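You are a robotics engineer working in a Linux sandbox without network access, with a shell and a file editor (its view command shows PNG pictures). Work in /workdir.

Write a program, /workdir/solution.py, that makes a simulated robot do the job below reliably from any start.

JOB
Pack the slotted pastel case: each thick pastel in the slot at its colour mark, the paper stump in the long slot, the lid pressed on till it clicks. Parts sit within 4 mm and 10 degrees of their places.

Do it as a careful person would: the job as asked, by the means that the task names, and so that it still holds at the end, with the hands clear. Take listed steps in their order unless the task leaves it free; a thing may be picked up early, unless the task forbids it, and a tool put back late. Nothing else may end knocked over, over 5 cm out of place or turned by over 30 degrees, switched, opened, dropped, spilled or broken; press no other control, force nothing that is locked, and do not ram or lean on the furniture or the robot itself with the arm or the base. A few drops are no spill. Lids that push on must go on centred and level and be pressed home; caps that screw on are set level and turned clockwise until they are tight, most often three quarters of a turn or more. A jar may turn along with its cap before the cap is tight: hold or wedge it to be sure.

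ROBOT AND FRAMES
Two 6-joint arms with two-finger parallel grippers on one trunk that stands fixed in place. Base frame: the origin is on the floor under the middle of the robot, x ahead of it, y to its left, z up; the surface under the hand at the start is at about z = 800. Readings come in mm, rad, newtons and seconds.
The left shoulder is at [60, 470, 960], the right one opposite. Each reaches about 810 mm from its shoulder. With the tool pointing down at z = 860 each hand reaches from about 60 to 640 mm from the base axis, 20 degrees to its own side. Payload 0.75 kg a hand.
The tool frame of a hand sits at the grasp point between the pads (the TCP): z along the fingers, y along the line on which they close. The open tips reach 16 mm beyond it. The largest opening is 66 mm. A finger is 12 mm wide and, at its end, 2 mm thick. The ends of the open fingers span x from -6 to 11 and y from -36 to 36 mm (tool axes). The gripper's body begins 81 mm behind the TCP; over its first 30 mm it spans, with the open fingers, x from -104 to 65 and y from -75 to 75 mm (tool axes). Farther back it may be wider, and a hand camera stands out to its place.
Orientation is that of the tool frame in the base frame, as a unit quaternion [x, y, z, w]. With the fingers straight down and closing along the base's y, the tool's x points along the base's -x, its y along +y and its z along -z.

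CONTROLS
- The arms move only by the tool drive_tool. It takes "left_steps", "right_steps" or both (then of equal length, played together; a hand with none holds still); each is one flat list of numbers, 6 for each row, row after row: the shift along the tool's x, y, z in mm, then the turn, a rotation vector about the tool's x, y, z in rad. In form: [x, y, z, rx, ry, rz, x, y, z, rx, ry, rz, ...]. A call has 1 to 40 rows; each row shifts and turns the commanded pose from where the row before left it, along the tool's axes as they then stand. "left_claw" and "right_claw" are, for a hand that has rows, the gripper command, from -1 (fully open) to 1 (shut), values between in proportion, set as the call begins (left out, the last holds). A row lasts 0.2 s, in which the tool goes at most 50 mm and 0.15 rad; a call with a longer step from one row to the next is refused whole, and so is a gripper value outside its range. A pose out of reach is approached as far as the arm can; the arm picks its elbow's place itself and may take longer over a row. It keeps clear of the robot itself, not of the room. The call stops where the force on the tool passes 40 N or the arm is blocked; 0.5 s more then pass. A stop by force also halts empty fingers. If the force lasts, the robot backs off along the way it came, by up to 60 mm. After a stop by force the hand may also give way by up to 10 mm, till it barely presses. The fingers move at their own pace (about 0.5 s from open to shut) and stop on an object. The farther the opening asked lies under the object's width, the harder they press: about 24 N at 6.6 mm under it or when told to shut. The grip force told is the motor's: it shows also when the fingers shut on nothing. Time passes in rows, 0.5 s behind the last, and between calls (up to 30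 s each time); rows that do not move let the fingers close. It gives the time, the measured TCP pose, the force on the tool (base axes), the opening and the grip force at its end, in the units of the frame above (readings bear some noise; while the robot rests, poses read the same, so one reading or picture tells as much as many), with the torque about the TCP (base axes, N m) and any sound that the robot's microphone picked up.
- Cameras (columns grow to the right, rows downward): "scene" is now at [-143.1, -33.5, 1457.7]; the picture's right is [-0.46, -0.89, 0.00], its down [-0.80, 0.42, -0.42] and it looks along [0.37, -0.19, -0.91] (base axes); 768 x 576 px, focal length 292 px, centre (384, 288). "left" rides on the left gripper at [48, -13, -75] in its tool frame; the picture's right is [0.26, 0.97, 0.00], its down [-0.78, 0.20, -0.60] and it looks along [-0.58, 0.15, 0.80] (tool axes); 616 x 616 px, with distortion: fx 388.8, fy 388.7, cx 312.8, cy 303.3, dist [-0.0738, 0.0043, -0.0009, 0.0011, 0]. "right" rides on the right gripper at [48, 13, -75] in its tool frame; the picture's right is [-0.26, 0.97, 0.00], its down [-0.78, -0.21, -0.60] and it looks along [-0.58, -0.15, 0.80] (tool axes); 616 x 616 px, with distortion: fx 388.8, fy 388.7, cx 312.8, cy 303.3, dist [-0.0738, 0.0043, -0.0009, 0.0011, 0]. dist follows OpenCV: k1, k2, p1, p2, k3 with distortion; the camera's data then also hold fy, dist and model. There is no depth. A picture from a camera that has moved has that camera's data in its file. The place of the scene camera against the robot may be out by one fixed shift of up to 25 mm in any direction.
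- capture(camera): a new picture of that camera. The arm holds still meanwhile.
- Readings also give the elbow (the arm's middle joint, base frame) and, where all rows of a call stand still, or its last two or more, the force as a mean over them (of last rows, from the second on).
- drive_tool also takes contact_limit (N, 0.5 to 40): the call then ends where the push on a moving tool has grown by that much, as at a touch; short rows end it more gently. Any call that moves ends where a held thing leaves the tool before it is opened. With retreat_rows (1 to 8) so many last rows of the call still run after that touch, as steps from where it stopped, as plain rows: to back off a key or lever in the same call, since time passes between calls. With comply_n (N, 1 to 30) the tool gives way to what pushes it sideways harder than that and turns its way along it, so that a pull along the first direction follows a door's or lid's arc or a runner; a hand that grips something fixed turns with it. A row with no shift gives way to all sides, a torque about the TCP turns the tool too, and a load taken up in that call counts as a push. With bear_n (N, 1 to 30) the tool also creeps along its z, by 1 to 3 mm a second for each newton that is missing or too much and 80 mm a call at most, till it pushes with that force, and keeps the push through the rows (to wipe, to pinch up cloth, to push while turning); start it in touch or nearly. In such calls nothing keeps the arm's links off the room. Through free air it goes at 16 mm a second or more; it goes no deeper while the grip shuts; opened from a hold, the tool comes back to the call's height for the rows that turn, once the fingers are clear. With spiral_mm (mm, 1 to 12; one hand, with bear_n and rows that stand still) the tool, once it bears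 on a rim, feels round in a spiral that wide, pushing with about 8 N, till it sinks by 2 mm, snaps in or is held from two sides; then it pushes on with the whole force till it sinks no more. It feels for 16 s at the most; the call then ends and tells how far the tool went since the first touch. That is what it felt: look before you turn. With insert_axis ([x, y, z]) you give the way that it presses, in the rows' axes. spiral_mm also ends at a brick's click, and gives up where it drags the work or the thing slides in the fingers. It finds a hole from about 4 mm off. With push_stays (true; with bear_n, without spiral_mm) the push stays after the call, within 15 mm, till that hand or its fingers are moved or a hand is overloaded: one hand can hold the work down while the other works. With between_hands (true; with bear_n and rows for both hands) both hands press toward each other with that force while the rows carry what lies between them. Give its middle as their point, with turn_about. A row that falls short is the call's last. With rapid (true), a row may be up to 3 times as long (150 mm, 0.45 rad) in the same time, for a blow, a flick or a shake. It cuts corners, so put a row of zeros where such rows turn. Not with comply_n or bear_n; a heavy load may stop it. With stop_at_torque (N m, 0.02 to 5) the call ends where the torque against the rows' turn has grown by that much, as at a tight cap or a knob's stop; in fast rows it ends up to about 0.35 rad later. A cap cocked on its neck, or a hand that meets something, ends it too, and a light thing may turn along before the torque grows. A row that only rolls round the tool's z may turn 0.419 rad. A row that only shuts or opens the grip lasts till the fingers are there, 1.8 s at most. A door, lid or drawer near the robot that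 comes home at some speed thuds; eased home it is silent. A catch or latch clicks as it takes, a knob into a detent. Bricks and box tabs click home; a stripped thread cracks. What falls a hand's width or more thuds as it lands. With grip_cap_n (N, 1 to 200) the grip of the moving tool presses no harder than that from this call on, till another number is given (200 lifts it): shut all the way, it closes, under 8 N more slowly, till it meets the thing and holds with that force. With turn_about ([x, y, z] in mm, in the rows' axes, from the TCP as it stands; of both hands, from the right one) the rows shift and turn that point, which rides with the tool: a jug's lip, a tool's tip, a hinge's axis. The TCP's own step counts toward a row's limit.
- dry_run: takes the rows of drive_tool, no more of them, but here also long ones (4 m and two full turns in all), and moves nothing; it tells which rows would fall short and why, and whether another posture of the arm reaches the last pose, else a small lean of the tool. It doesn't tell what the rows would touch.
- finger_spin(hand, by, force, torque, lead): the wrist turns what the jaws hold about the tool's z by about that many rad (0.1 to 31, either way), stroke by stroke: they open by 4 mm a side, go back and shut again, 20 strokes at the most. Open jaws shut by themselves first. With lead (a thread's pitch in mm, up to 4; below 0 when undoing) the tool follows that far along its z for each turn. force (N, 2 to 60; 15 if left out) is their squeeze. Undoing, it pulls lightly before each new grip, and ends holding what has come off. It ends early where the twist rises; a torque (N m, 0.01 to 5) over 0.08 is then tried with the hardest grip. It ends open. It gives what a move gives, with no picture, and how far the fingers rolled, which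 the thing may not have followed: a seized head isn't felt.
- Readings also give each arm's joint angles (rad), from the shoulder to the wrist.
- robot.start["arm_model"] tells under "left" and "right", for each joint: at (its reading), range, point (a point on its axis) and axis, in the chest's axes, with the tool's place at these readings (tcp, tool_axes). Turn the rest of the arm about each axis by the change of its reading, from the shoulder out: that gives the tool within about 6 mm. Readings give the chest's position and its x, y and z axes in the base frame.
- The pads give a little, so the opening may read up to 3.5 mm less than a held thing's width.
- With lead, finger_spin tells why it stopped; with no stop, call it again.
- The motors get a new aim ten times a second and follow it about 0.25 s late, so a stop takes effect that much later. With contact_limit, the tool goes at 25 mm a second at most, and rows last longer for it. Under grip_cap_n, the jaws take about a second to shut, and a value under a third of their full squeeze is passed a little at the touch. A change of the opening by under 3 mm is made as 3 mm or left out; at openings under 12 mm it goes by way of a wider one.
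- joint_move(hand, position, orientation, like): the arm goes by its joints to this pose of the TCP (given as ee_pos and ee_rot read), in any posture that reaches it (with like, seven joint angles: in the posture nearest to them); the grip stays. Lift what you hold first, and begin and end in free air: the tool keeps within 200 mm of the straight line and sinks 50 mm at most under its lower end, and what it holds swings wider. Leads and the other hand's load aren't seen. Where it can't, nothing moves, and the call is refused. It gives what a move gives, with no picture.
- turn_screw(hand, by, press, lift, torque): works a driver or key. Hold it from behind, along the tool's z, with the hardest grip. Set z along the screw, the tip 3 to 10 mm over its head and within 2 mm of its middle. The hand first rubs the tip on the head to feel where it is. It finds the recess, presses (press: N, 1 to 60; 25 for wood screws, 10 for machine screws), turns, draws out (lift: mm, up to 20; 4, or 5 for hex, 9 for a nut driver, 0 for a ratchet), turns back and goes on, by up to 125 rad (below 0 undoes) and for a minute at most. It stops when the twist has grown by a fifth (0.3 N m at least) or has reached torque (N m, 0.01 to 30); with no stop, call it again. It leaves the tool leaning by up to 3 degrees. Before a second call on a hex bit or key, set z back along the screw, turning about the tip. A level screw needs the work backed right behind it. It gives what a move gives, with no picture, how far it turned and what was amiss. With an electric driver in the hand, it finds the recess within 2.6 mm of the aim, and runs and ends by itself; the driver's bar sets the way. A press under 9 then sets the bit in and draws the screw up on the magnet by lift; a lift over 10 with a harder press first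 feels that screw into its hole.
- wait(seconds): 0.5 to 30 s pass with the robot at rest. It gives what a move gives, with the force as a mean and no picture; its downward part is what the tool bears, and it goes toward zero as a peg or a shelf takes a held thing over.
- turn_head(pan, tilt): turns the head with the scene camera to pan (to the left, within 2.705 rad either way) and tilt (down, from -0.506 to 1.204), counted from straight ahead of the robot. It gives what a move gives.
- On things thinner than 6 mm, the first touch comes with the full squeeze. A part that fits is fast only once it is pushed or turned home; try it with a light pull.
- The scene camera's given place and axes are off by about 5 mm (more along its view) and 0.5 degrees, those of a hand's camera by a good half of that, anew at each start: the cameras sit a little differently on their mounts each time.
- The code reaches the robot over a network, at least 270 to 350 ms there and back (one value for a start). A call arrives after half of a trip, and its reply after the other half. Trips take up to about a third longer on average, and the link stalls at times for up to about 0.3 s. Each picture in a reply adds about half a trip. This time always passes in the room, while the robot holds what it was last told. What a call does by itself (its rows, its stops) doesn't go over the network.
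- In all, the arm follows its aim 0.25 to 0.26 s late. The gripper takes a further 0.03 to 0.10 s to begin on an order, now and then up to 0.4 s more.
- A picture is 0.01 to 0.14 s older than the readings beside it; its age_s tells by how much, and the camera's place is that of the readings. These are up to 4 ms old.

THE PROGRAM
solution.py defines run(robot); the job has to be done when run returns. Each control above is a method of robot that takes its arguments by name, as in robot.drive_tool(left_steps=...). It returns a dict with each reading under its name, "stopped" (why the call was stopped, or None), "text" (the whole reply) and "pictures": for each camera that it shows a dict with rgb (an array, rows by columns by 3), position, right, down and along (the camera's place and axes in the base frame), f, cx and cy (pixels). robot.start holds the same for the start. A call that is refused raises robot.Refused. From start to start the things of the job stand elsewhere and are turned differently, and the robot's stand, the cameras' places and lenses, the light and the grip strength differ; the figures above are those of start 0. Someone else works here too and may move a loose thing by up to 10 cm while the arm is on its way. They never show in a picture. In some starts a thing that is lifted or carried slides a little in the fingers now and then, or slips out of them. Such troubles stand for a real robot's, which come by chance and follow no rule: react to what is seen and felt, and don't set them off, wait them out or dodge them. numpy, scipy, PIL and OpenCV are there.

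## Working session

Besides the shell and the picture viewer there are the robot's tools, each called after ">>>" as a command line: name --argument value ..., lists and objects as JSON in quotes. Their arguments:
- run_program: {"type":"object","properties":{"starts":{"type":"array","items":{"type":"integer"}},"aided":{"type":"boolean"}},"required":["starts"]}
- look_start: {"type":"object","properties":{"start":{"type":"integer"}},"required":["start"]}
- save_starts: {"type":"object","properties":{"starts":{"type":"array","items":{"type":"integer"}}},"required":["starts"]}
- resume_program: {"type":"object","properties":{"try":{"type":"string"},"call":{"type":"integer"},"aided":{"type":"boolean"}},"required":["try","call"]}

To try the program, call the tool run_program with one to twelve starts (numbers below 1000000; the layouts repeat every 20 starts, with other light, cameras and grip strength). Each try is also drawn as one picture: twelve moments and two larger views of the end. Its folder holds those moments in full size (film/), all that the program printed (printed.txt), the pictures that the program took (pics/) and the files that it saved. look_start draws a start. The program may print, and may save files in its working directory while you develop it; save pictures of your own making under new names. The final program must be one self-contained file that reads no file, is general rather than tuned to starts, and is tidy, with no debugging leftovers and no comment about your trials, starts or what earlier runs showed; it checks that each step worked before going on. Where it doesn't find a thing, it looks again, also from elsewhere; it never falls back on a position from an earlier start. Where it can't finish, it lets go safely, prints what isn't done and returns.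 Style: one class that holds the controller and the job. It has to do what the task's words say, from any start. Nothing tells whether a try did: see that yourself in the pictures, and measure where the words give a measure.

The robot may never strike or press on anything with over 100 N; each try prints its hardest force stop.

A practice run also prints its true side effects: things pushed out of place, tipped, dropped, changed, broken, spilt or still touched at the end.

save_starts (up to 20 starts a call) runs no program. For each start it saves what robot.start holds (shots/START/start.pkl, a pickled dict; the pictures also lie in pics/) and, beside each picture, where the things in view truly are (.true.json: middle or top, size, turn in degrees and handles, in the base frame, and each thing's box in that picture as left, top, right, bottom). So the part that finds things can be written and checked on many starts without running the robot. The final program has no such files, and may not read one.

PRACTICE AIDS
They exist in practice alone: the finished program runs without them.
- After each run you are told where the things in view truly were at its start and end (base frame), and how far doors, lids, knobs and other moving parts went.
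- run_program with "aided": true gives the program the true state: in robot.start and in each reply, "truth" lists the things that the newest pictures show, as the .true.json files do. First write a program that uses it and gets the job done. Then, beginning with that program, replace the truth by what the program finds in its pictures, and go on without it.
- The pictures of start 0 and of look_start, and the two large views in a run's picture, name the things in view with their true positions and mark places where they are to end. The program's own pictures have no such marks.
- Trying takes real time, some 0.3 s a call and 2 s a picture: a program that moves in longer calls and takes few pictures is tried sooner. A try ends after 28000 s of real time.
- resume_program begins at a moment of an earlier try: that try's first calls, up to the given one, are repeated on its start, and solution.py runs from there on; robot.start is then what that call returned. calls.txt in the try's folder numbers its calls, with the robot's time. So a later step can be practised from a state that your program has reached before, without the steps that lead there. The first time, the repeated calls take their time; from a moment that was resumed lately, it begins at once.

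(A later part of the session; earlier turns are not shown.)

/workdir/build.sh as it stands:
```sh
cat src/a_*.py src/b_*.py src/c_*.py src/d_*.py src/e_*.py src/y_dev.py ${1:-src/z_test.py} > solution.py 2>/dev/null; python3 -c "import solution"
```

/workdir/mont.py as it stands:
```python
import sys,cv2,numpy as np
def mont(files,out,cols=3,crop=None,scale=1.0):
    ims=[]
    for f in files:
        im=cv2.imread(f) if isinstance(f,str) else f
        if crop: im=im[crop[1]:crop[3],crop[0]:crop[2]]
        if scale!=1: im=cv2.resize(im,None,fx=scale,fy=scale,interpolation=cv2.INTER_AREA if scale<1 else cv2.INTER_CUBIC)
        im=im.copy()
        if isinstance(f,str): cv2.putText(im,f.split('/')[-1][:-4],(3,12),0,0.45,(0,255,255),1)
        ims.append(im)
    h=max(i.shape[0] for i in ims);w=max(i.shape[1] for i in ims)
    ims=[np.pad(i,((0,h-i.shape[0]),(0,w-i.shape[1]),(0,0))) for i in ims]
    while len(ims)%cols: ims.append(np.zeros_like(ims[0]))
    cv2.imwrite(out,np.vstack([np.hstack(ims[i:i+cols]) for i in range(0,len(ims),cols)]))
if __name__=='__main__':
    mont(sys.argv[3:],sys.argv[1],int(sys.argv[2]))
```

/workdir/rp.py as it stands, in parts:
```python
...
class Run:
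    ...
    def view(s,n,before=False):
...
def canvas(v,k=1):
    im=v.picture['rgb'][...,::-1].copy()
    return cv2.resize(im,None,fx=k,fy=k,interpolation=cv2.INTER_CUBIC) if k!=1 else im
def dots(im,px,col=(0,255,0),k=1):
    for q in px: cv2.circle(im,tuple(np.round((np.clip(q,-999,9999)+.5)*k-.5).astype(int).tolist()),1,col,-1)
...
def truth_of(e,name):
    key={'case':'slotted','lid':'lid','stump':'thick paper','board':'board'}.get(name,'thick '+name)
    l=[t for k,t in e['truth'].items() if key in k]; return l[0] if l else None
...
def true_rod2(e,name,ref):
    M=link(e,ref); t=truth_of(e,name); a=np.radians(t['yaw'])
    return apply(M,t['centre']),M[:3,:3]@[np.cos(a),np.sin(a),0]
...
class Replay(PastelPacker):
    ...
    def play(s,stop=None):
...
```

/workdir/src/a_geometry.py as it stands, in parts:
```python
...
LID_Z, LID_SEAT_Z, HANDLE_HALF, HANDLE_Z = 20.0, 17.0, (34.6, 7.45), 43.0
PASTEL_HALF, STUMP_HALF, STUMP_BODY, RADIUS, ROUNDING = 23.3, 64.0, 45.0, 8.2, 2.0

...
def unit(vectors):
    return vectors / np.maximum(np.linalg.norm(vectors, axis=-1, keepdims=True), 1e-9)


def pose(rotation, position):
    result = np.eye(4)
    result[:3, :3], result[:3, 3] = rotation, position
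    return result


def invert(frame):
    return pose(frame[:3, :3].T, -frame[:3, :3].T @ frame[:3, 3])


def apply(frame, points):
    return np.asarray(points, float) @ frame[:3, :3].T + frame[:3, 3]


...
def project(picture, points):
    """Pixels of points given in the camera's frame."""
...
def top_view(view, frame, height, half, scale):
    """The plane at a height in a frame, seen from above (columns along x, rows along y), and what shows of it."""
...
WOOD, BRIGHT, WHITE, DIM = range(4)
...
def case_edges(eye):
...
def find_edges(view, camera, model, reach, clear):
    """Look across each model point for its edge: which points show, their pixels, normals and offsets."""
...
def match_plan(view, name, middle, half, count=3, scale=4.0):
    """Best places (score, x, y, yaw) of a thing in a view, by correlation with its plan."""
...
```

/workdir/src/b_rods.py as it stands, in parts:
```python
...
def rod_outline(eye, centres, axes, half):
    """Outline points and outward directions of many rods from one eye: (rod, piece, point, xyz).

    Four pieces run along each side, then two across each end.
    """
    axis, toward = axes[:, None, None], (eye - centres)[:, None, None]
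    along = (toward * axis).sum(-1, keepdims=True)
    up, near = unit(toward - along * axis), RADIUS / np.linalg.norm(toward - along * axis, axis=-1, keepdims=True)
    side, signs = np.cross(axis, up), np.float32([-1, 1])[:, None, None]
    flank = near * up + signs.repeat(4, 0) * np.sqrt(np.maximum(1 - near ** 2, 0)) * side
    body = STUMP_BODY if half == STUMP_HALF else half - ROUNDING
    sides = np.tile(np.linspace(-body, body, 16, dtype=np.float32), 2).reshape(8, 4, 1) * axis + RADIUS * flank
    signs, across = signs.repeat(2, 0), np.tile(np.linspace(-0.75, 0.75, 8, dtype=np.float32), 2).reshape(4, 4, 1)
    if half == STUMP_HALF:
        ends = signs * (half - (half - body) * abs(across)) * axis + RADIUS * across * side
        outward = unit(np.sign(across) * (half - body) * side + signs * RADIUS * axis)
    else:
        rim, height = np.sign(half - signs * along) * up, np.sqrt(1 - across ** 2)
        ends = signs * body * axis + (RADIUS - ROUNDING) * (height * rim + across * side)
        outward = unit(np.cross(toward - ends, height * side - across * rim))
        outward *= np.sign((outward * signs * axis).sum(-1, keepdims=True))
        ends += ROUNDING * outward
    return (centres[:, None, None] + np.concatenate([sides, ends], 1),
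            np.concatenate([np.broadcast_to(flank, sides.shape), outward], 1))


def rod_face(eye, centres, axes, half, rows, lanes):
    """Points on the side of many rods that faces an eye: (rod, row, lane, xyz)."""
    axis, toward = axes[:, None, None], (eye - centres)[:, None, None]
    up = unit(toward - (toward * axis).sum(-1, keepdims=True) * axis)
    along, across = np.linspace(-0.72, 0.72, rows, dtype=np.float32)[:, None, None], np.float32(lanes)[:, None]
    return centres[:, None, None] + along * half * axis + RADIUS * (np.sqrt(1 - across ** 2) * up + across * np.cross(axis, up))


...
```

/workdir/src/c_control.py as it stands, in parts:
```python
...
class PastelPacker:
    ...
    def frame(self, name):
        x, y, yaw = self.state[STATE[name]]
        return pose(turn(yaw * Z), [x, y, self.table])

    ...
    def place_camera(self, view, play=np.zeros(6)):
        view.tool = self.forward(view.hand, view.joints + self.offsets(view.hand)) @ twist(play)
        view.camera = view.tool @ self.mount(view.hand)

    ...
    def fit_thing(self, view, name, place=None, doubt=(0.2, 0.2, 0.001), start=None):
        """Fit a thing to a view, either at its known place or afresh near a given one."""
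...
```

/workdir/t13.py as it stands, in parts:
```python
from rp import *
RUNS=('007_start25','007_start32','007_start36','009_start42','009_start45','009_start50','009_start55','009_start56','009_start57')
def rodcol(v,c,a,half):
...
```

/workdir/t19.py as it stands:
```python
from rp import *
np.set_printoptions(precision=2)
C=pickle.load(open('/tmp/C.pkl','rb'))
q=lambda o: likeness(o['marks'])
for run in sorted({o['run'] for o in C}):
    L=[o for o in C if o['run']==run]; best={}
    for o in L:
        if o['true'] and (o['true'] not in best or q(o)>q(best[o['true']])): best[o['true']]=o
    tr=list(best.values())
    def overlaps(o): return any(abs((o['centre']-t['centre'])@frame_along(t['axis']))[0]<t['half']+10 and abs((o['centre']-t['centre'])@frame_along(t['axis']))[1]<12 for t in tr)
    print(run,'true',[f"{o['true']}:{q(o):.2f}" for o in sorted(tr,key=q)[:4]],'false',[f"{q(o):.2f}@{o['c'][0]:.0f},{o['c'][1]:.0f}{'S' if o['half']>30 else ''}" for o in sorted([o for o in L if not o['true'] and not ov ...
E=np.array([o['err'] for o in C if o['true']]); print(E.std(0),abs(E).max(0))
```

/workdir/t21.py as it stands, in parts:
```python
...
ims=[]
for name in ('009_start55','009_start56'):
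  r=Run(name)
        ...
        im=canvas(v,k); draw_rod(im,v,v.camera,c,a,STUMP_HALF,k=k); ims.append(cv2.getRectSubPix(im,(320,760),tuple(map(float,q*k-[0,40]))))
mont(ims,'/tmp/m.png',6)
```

View /workdir/start0/pics/000_scene.png

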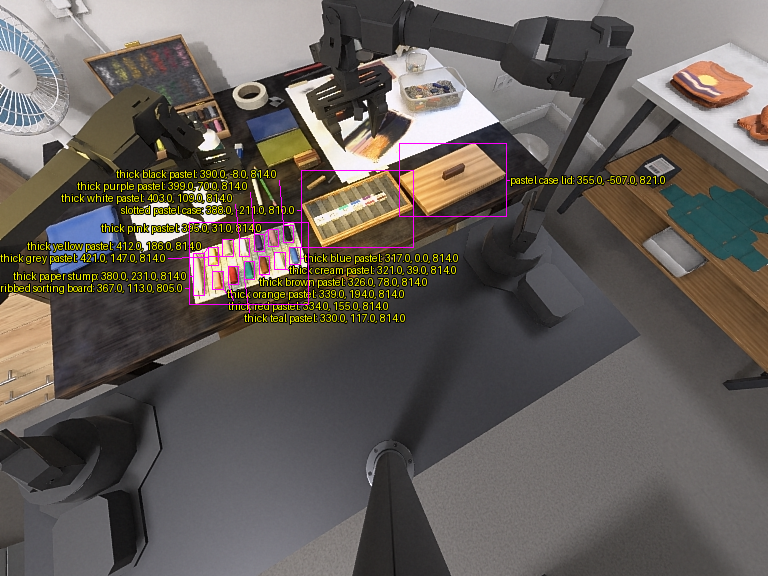

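```bash
cd /workdir && cat > t22.py <<'E'
from rp import *
r=Run('009_start55')
print([(e['n'],e['hand'][0],e['tag']) for e in r.log][:48])
ims=[]
for e in r.log:
    if e['tag'] and len(e['tag'])>1 and e['tag'][1] in('grey','stump'):
        v=r.view(e['n']); im=canvas(v); cv2.putText(im,f"{e['n']} {e['hand']} {e['tag']}",(3,14),0,.6,(0,255,255),2); ims.append(im)
mont(ims,'/tmp/m.png',4,scale=.7)
E
timeout 100 python3 t22.py
```

```text
[(2, 'r', None), (4, 'r', None), (5, 'r', None), (6, 'r', None), (7, 'r', None), (9, 'r', None), (11, 'l', None), (13, 'l', None), (14, 'l', None), (15, 'l', None), (16, 'l', None), (17, 'l', None), (18, 'l', ('survey',)), (19, 'l', ('survey',)), (20, 'l', ('survey',)), (21, 'l', ('survey',)), (22, 'l', ('survey',)), (23, 'l', ('survey',)), (24, 'l', ('aim', 'white')), (25, 'l', ('grip', 'white')), (26, 'l', ('grip', 'white')), (27, 'r', ('pass', 'white')), (28, 'r', ('pass', 'white')), (29, 'r', ('grip', 'white')), (30, 'r', ('seat', 'white')), (31, 'l', ('aim', 'grey')), (32, 'l', ('grip', 'grey')), (33, 'l', ('grip', 'grey')), (34, 'r', ('pass', 'grey')), (35, 'r', ('pass', 'grey')), (36, 'r', ('grip', 'grey')), (37, 'r', ('seat', 'grey')), (38, 'l', ('aim', 'teal')), (39, 'l', ('aim', 'teal')), (40, 'l', ('grip', 'teal')), (41, 'l', ('grip', 'teal')), (42, 'r', ('pass', 'teal')), (43, 'r', ('pass', 'teal')), (44, 'r', ('grip', 'teal')), (45, 'r', ('seat', 'teal')), (46, 'l', ('aim', 'blue')), (47, 'l', ('aim', 'blue')), (48, 'l', ('grip', 'blue')), (49, 'l', ('grip', 'blue')), (50, 'r', ('pass', 'blue')), (51, 'r', ('pass', 'blue')), (52, 'r', ('grip', 'blue')), (53, 'r', ('seat', 'blue'))]
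```

View /tmp/m.png

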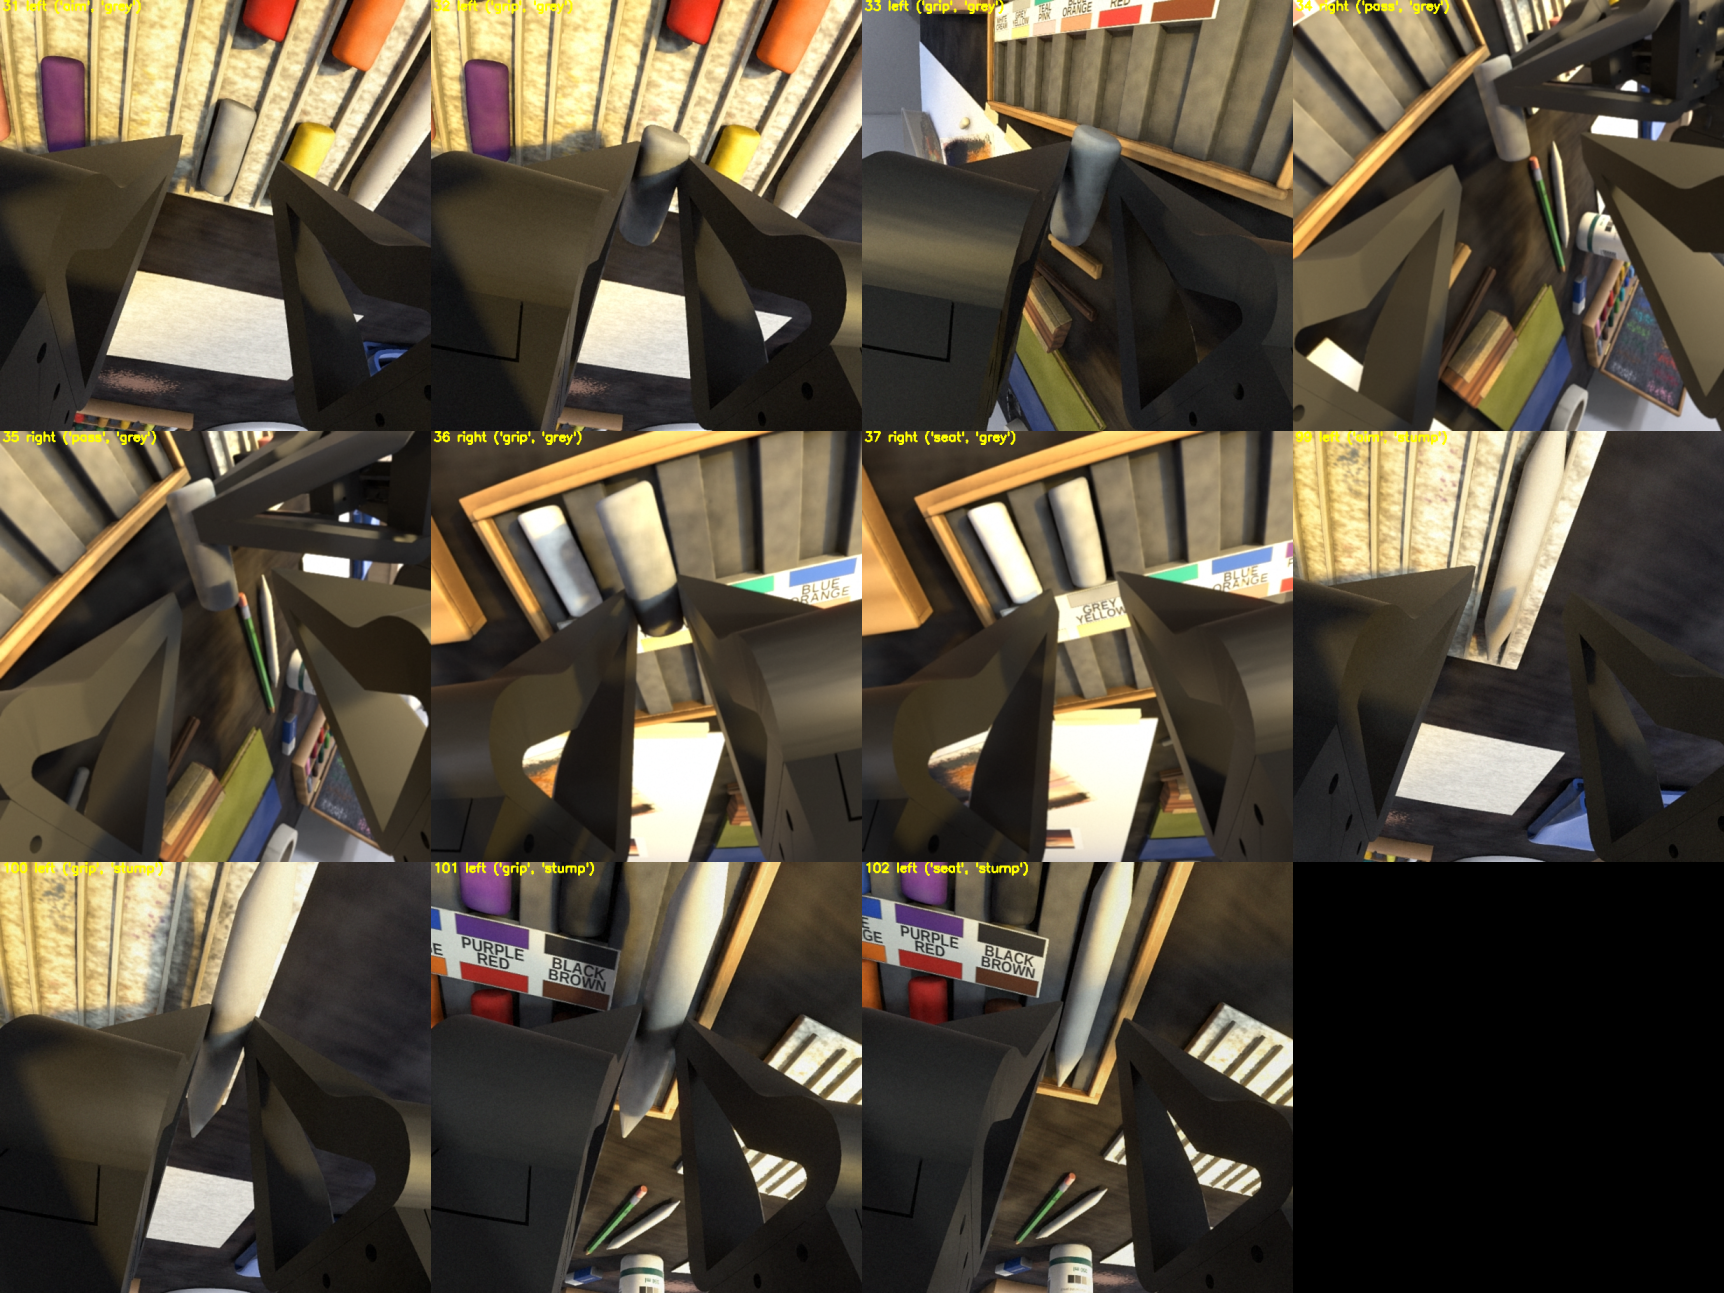

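```bash
cd /workdir && cat > t23.py <<'E'
from rp import *
from t13 import RUNS
ims=[]
for name in ('009_start55','009_start56','009_start57','007_start25'):
    r=Run(name)
    es=[e for e in r.log if e['tag']==('aim','stump')][-1:]+[e for e in r.log if e['tag']==('seat','stump')]
    print(truth_of(es[0],'stump'), [e['opening'] for e in r.log if e['tag']==('grip','stump')], [e['opening'] for e in r.log if e['tag']==('grip','red')])
    for e in es:
        v=r.view(e['n']); c,a=true_rod2(e,'stump','board' if e['tag'][0]=='aim' else 'case')
        up=unit(np.cross(np.cross(a,v.camera[:3,3]-c),a)); F=pose(np.c_[a,np.cross(up,a),up],c)
        im,_=top_view(v,F,0,(75,16),.1); im=np.clip(im[...,::-1],0,255).astype(np.uint8).copy()
        for x in range(-70,71,10): cv2.line(im,(750+10*x,0),(750+10*x,25),(0,0,255)); cv2.putText(im,str(x),(752+10*x,22),0,.5,(0,0,255))
        for y in (-8,-7,7,8):
            for x in range(0,1500,100): cv2.line(im,(x,160+10*y),(x+8,160+10*y),(0,255,0))
        ims.append(im)
mont(ims,'/tmp/m.png',2,scale=.62)
E
timeout 100 python3 t23.py
```

```text
{'name': 'thick paper stump', 'centre': [368.0, 352.0, 814.0], 'size': [128.0, 16.0, 16.0], 'yaw': 5.0, 'tilt': 15, 'foot_top_z': [804.0, 824.0]} [14.8, 14.8] [16.4, 16.4]
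{'name': 'thick paper stump', 'centre': [500.0, 403.0, 814.0], 'size': [128.0, 16.0, 16.0], 'yaw': 2.0, 'tilt': 15, 'foot_top_z': [804.0, 824.0]} [14.7, 14.7, 15.0] [16.3, 16.3, 15.4]
{'name': 'thick paper stump', 'centre': [358.0, 277.0, 814.0], 'size': [128.0, 16.0, 16.0], 'yaw': -6.0, 'tilt': 15, 'foot_top_z': [804.0, 824.0]} [14.6, 14.6, 14.8] [16.4, 16.4, 15.3]Traceback (most recent call last):
  File "/workdir/t23.py", line 7, in <module>
    print(truth_of(es[0],'stump'), [e['opening'] for e in r.log if e['tag']==('grip','stump')], [e['opening'] for e in r.log if e['tag']==('grip','red')])
                   ~~^^^
IndexError: list index out of range
```

View /tmp/m.png

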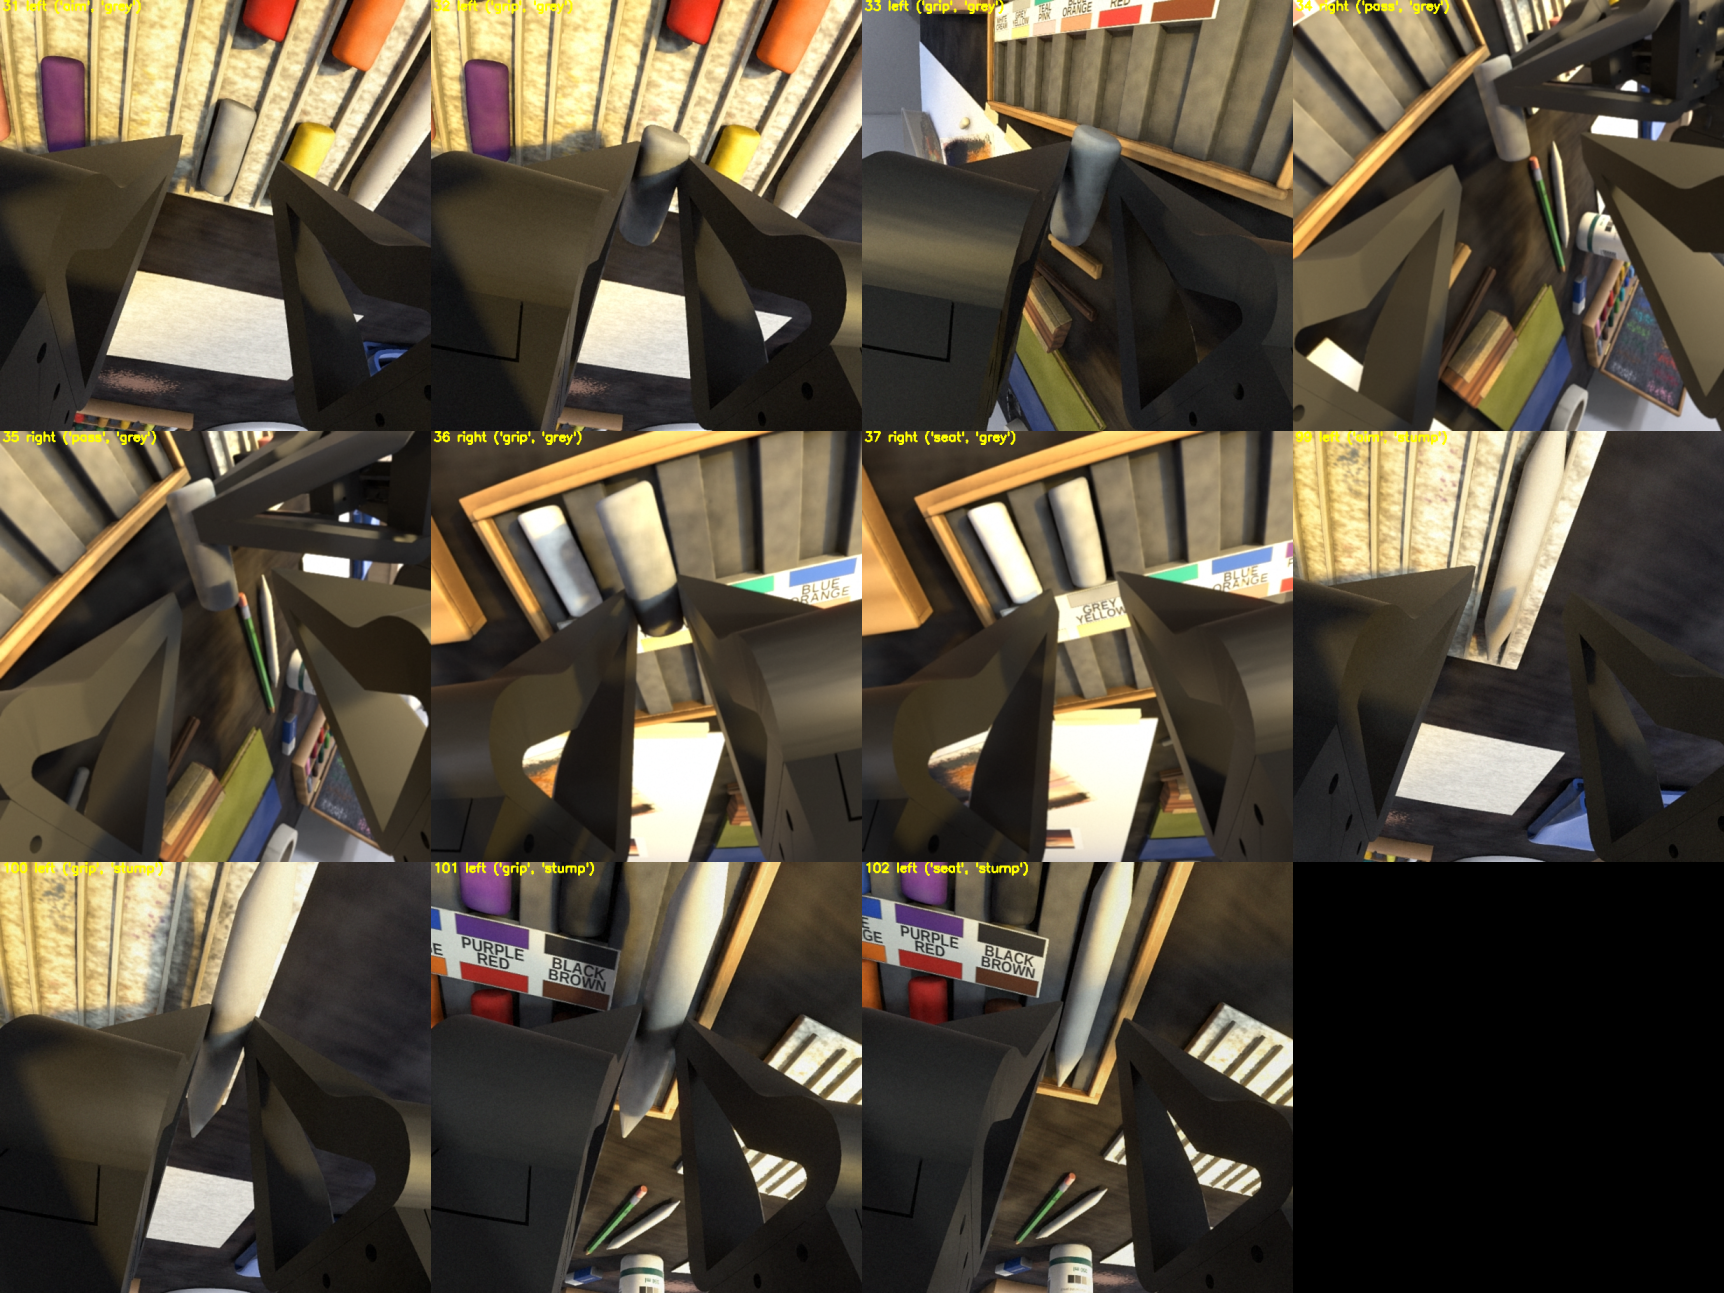

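```bash
cd /workdir && sed -i "s/,'007_start25'//" t23.py && timeout 100 python3 t23.py >/dev/null && echo ok
```

```text
ok
```

View /tmp/m.png

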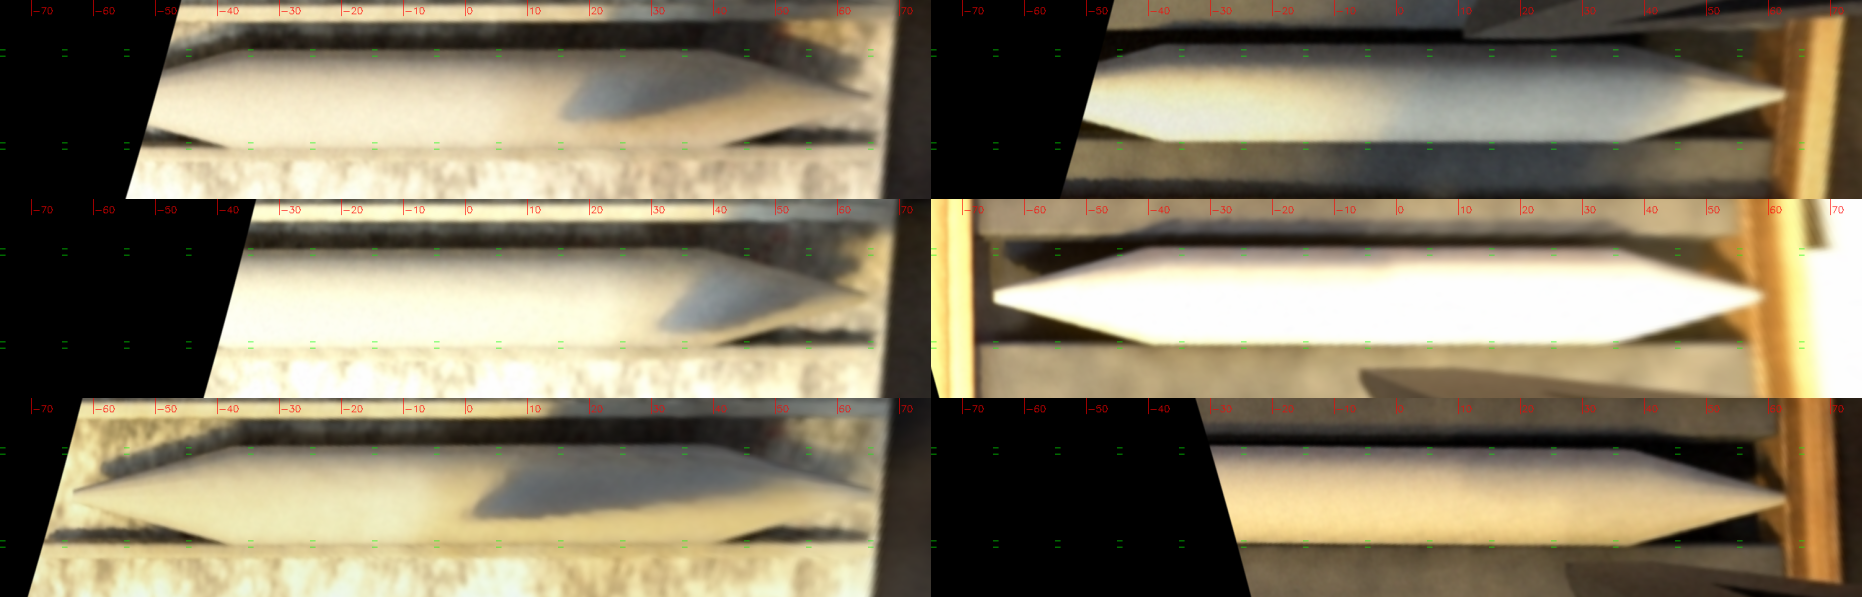

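```bash
cd /workdir && python3 - <<'E'
import re
a=open('src/a_geometry.py').read()
a=a.replace("PASTEL_HALF, STUMP_HALF, STUMP_BODY, RADIUS, ROUNDING = 23.3, 64.0, 45.0, 8.2, 2.0",
"PASTEL_HALF, STUMP_HALF, RADIUS, ROUNDING = 23.3, 64.0, 8.1, 2.0\nSTUMP_BODY, STUMP_APEX = 38.0, 66.0")
open('src/a_geometry.py','w').write(a)
b=open('src/b_rods.py').read()
b=b.replace("""        ends = signs * (half - (half - body) * abs(across)) * axis + RADIUS * across * side
        outward = unit(np.sign(across) * (half - body) * side + signs * RADIUS * axis)
""","""        across = across + 0.2 * np.sign(across)
        ends = signs * (STUMP_APEX - (STUMP_APEX - body) * abs(across)) * axis + RADIUS * across * side
        outward = unit(np.sign(across) * (STUMP_APEX - body) * side + signs * RADIUS * axis)
""")
b=b.replace("""    along, across = np.linspace(-0.72, 0.72, rows, dtype=np.float32)[:, None, None], np.float32(lanes)[:, None]
    return centres[:, None, None] + along * half * axis + RADIUS""","""    along = min(0.72 * half, 0.85 * STUMP_BODY) * np.linspace(-1, 1, rows, dtype=np.float32)[:, None, None]
    across = np.float32(lanes)[:, None]
    return centres[:, None, None] + along * axis + RADIUS""")
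open('src/b_rods.py','w').write(b)
E
./build.sh src/z_aided.py; grep -h moved runs/00[79]*/printed.txt | tr '\n' ';'; echo; OMP_NUM_THREADS=1 timeout 500 python3 t17.py && python3 t19.py
```

```text
Refused: row 1 steps farther than a row can; nothing moved;moved black 23;moved teal 7;moved blue 6;moved purple 6;moved yellow 4;moved brown 5;
007_start25 14 missing set() last rank 11
007_start32 15 missing set() last rank 25
009_start55 14 missing {'stump'} last rank 11
009_start56 14 missing {'stump'} last rank 12
007_start36 13 missing {'stump'} last rank 11
009_start42 15 missing set() last rank 38
009_start45 15 missing set() last rank 11
009_start50 15 missing set() last rank 11
009_start57 14 missing set() last rank 28
007_start25 true ['stump:0.44', 'cream:0.46', 'grey:0.46', 'black:0.46'] false ['0.39@165,13', '0.37@34,-146', '0.36@108,-141', '0.36@15,-146']
007_start32 true ['black:0.29', 'grey:0.49', 'stump:0.50', 'cream:0.53'] false ['0.38@5,-51', '0.37@164,61', '0.35@190,15S', '0.35@24,-53']
007_start36 true ['black:0.51', 'brown:0.54', 'cream:0.54', 'grey:0.56'] false ['0.49@-121,-4S', '0.39@134,-52', '0.38@-94,-54', '0.37@-86,82S']
009_start42 true ['black:0.31', 'cream:0.42', 'stump:0.43', 'brown:0.47'] false ['0.38@-137,-121', '0.37@-122,-122', '0.35@-57,-5S', '0.34@133,-53']
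009_start45 true ['black:0.43', 'cream:0.44', 'grey:0.47', 'brown:0.47'] false ['0.39@164,-60', '0.38@15,-146', '0.37@-105,-147', '0.36@-54,82S']
009_start50 true ['cream:0.45', 'black:0.46', 'stump:0.48', 'brown:0.54'] false ['0.38@133,-52', '0.37@134,9S', '0.36@-56,-0S', '0.35@133,-24S']
009_start55 true ['black:0.43', 'grey:0.47', 'cream:0.48', 'white:0.55'] false ['0.46@-120,-3S', '0.44@132,170S', '0.38@127,150', '0.37@132,-53']
009_start56 true ['black:0.48', 'grey:0.52', 'brown:0.52', 'teal:0.54'] false ['0.51@-121,-4S', '0.44@-111,-69', '0.41@-129,3S', '0.40@-57,-53']
009_start57 true ['black:0.30', 'cream:0.46', 'brown:0.48', 'stump:0.48'] false ['0.39@59,-135', '0.38@-57,-1S', '0.38@134,-52', '0.36@179,78S']
[1.08 0.76 0.99] [2.96 2.55 3.2 ]
```

```bash
cd /workdir && cat t11.py && cat > t24.py <<'E'
from rp import *
from t13 import RUNS
np.set_printoptions(precision=2)
class R(Replay):
    def search(s,view,name):
        r=super().search(view,name)
        if s.k<14 and (r is None or r.sides<3):
            for place in match_plan(view, name, s.frame(name)[:3, 3], (120, 120)):
                f=s.fit_thing(view,name,place[1:],(8,8,.08)); print('  ',s.r.dir,s.k,name,np.array(place),f.good,f.count,f.shown,round(f.share,2),f.sides,round(f.surprise),f.value[12:15])
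        return r
def one(n): R(n,14).play()
if __name__=='__main__':
    from multiprocessing import Pool
    cv2.setNumThreads(1); Pool(2).map(one,RUNS)
E
OMP_NUM_THREADS=1 timeout 500 python3 t24.py
```

```text
from rp import *
import sys
def one(name,last):
    s=Replay(name,last).play(); out=f'{name} table {s.state[33]:.1f} nofit {sum(1 for v in s.out if v.e["names"] and not v.fits)}'
    for tag,ref in(('survey','board'),('inspect','case')):
        vs=[v for v in s.out if v.e['tag']==(tag,)]; E=[]
        if not vs: continue
        e=dict(vs[-1].e,state=vs[-1].state)
        for n in NAMES:
            if not truth_of(e,n): continue
            c,a=true_rod2(e,n,ref); f=fit_rod([(v,v.camera) for v in vs],half_of(n),c,a,(3,3,5,.08,.08),200)
            E.append((f.centre-c)@frame_along(a*np.sign(a[0])))
        out+=f' {tag} {np.median(E,0)}'
    for tag in('aim','grip','pass','seat'):
        J=np.array([j for v in s.out if v.e['tag'] and v.e['tag'][0]==tag for j in v.jump.values()])
        if len(J): out+=f'\n    {tag} n{len(J)} rms {np.sqrt((J**2).mean(0))} max {abs(J).max(0)}'
    return out
if __name__=='__main__':
    from multiprocessing import Pool
    cv2.setNumThreads(1)
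    for o in Pool(2).starmap(one,[('009_start50',999),('009_start55',999),('009_start56',999),('009_start57',999),('009_start42',40),('009_start45',75)]): print(o)
   runs/007_start36 5 case [  0.6  535.82 -44.5   -1.57] False 258 258 1.0 4 66 [533.59 -47.25  -1.46]
   runs/007_start36 5 case [  0.54 535.82   3.5    1.57] False 115 228 0.06 3 34 [528.7    9.17   1.68]
   runs/007_start36 5 case [  0.51 535.82 -40.5    1.57] False 226 250 0.67 4 55 [532.41 -47.31   1.69]
   runs/007_start36 7 case [  0.58 533.36 -34.62  -1.47] False 204 246 0.25 3 4 [531.46 -41.95  -1.44]
   runs/007_start36 7 case [  0.54 529.36   5.38   1.68] True 191 252 0.33 4 7 [528.62  -1.86   1.69]
   runs/007_start36 7 case [  0.51 529.36 -26.62   1.68] False 181 234 0.04 3 5 [530.22 -38.25   1.7 ]
not found {'left', 'case', 'lid', 'right'}
   runs/009_start42 7 case [   0.7   343.04 -156.42   -1.57] False 220 242 0.0 3 4 [ 343.28 -164.5    -1.52]
   runs/009_start42 7 case [   0.63  347.04 -188.42   -1.47] False 168 231 0.03 3 5 [ 346.84 -177.93   -1.53]
   runs/009_start42 7 case [   0.59  343.04 -152.42    1.68] False 201 234 0.14 3 6 [ 342.02 -164.04    1.63]
   runs/009_start55 4 case [  0.82 362.   -84.     1.78] True 256 262 0.54 4 3 [359.83 -93.06   1.75]
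   runs/009_start55 4 case [  0.71 362.   -84.    -1.36] True 237 271 0.46 4 3 [359.77 -93.01  -1.39]
   runs/009_start55 4 case [  0.66 358.   -56.     1.78] False 185 261 0.0 4 1 [356.27 -59.25   1.75]
not found {'left', 'lid', 'board', 'right'}
   runs/009_start56 7 case [  0.62 534.13 -38.08  -1.47] False 212 237 0.0 3 2 [532.61 -44.58  -1.45]
   runs/009_start56 7 case [  0.58 530.13   1.92   1.68] False 170 245 0.0 4 5 [528.18  -7.41   1.69]
   runs/009_start56 7 case [  0.55 534.13 -34.08   1.68] True 202 226 0.38 3 5 [531.65 -44.25   1.69]
   runs/007_start25 7 case [   0.77  356.22 -192.71   -1.68] False 223 243 0.0 3 1 [ 356.3  -196.15   -1.67]
   runs/007_start25 7 case [   0.72  352.22 -228.71   -1.68] False 172 196 0.11 3 1 [ 352.8  -231.99   -1.67]
   runs/007_start25 7 case [   0.67  356.22 -188.71    1.47] False 202 238 0.0 3 2 [ 355.72 -195.81    1.48]
   runs/007_start32 7 case [   0.72  396.82 -102.57    1.47] False 214 234 0.0 3 2 [ 397.17 -104.56    1.47]
   runs/007_start32 7 case [   0.71  392.82 -142.57   -1.68] False 170 191 0.06 3 3 [ 394.29 -140.31   -1.67]
   runs/007_start32 7 case [   0.67  392.82 -138.57    1.47] False 184 206 0.11 3 2 [ 393.75 -139.6     1.47]
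   runs/009_start45 7 case [   0.76  356.55 -192.14   -1.68] False 221 240 0.0 3 0 [ 356.71 -195.53   -1.66]
   runs/009_start45 7 case [   0.7   352.55 -232.14   -1.68] False 169 192 0.0 3 0 [ 353.75 -231.87   -1.67]
   runs/009_start45 7 case [   0.66  356.55 -188.14    1.47] False 205 234 0.0 3 1 [ 356.04 -195.32    1.48]
   runs/009_start50 7 case [   0.79  433.59 -134.6    -1.68] False 218 239 0.0 3 6 [ 432.39 -140.19   -1.68]
   runs/009_start50 7 case [   0.72  429.59 -170.6    -1.68] False 168 191 0.0 3 4 [ 428.72 -175.75   -1.68]
   runs/009_start50 7 case [   0.7   433.59 -130.6     1.47] False 203 232 0.0 3 7 [ 431.77 -139.57    1.47]
   runs/009_start57 7 case [   0.72  372.68 -155.03   -1.68] False 220 239 0.0 3 1 [ 372.93 -151.66   -1.7 ]
   runs/009_start57 7 case [   0.69  368.68 -183.03   -1.68] False 168 202 0.0 3 1 [ 367.45 -186.2    -1.7 ]
   runs/009_start57 7 case [   0.62  376.68 -127.03    1.47] False 200 255 0.0 4 3 [ 378.72 -116.95    1.44]
```

```bash
cd /workdir && cat > t25.py <<'E'
from rp import *
ims=[]
class R(Replay):
    def track(s,view,name):
        if s.k==7:
            f=s.fit_thing(view,name); st=s.state.copy(); s.state[f.index]=f.value[:16]; s.place_camera(view,f.value[16:])
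            im=canvas(view,1.5); cam=invert(s.frame(name))@view.camera; m=case_edges(cam[:3,3]); print(cam[:3,3])
            sh,px,nm,off,found=find_edges(view,cam,m,6,view.clear)
            ok=found&(abs(off)<1.3); dots(im,px[ok],(0,255,0),1.5); dots(im,px[~ok],(0,0,255),1.5); dots(im,(px+nm*off[:,None])[~ok],(255,255,0),1.5); ims.append(im[:600]); s.state=st
        super().track(view,name)
for n in ('009_start50','009_start57','009_start56','009_start42'): R(n,7).play()
mont(ims,'/tmp/m.png',2)
E
OMP_NUM_THREADS=1 timeout 500 python3 t25.py
```

```text
[108.8 -68.4 156.7]
not found {'case', 'right'}
[109.7 -66.4 156.4]
not found {'case', 'right'}
[ 92.4 -90.5 151.1]
not found {'case', 'right'}
[ 96.  -85.8 156.4]
not found {'case', 'right'}
```

View /tmp/m.png

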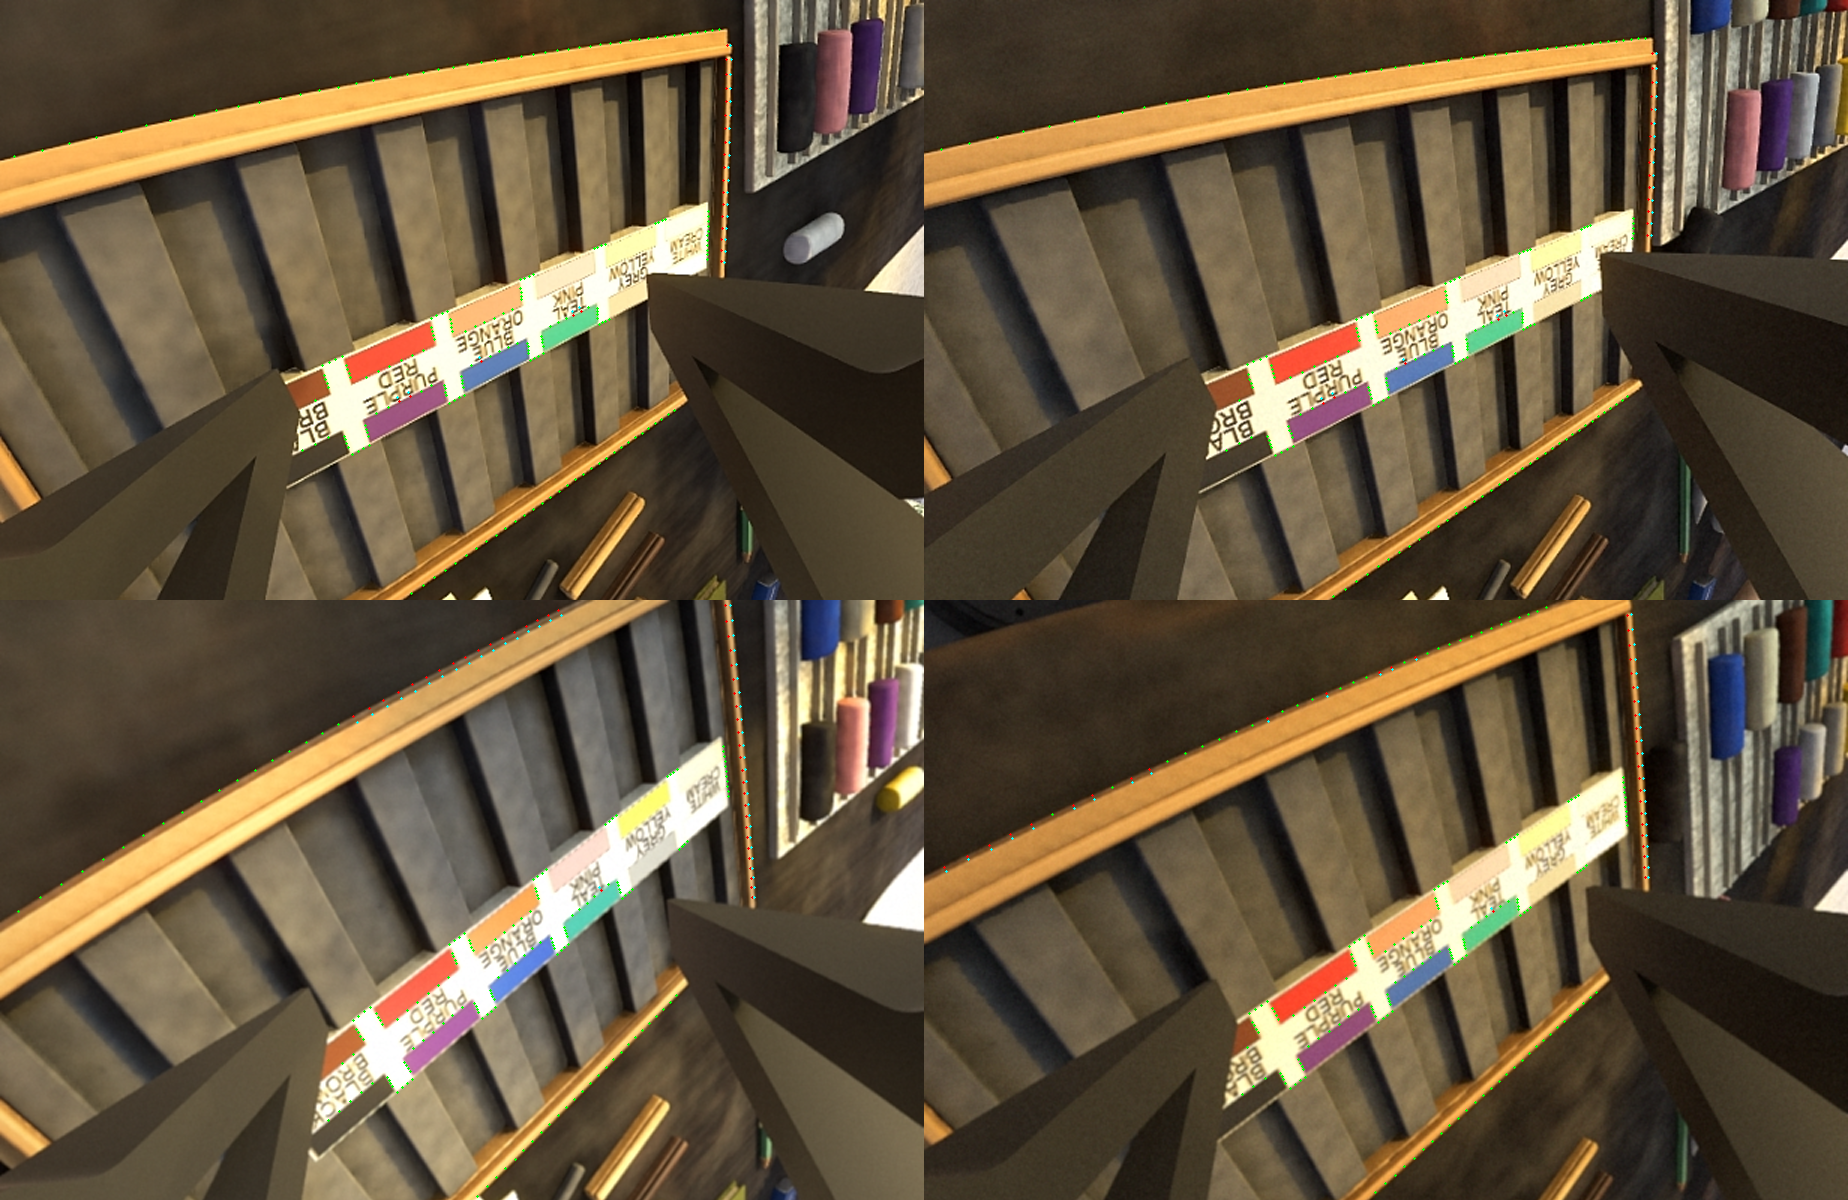

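```bash
cd /workdir && cat > t26.py <<'E'
from rp import *
class R(Replay):
    res=[]
    def track(s,view,name):
        if name=='case':
            f=s.fit_thing(view,name)
            if f.count>max(90,.6*f.shown) and f.surprise<30:
                st=s.state.copy(); s.state[f.index]=f.value[:16]; s.place_camera(view,f.value[16:])
                cam=invert(s.frame(name))@view.camera; eye=cam[:3,3]; m=case_edges(eye)
                sh,px,nm,off,found=find_edges(view,cam,m,7,view.clear); P=m.points[sh]; d=m.darker[sh]
                k=((project(view.picture,apply(invert(cam),P+.1*d))-px)*nm).sum(1)*10
                slope=((P-eye)*d).sum(1)/(eye[2]-P[:,2]); w=found&(m.channel[sh]==WOOD)
                s.res.append(np.c_[slope,off/k,abs(d[:,0])][w]); s.state=st
        super().track(view,name)
def one(n):
    r=R(n); r.res=[]; r.play(); return np.vstack(r.res)
if __name__=='__main__':
    from multiprocessing import Pool
    cv2.setNumThreads(1); A=np.vstack(Pool(2).map(one,('009_start50','009_start57','009_start56','007_start25')))
    for e in(0,1):
        B=A[A[:,2]==e]
        print([(round(lo,2),round(float(np.median(B[i,1])),1)) for lo in np.arange(-1.25,2.6,.25).tolist() for i in [(B[:,0]>lo)&(B[:,0]<lo+.25)] if i.sum()>15])
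E
OMP_NUM_THREADS=1 timeout 550 python3 t26.py
```

```text
[(-0.75, -0.0), (-0.5, -0.0), (-0.25, -0.0), (0.0, -0.0), (0.25, -0.0), (0.5, -0.0), (0.75, -0.1), (1.0, 0.0), (1.25, 0.3), (1.5, 1.7), (1.75, 2.4), (2.0, 2.1), (2.25, 3.8)]
[(-0.75, 0.1), (-0.5, 0.1), (0.0, 0.0), (0.25, -0.0), (0.5, 0.0), (0.75, -0.1), (1.0, -0.1), (1.25, 0.8), (1.5, 2.3), (1.75, 3.1), (2.25, 5.9)]
```

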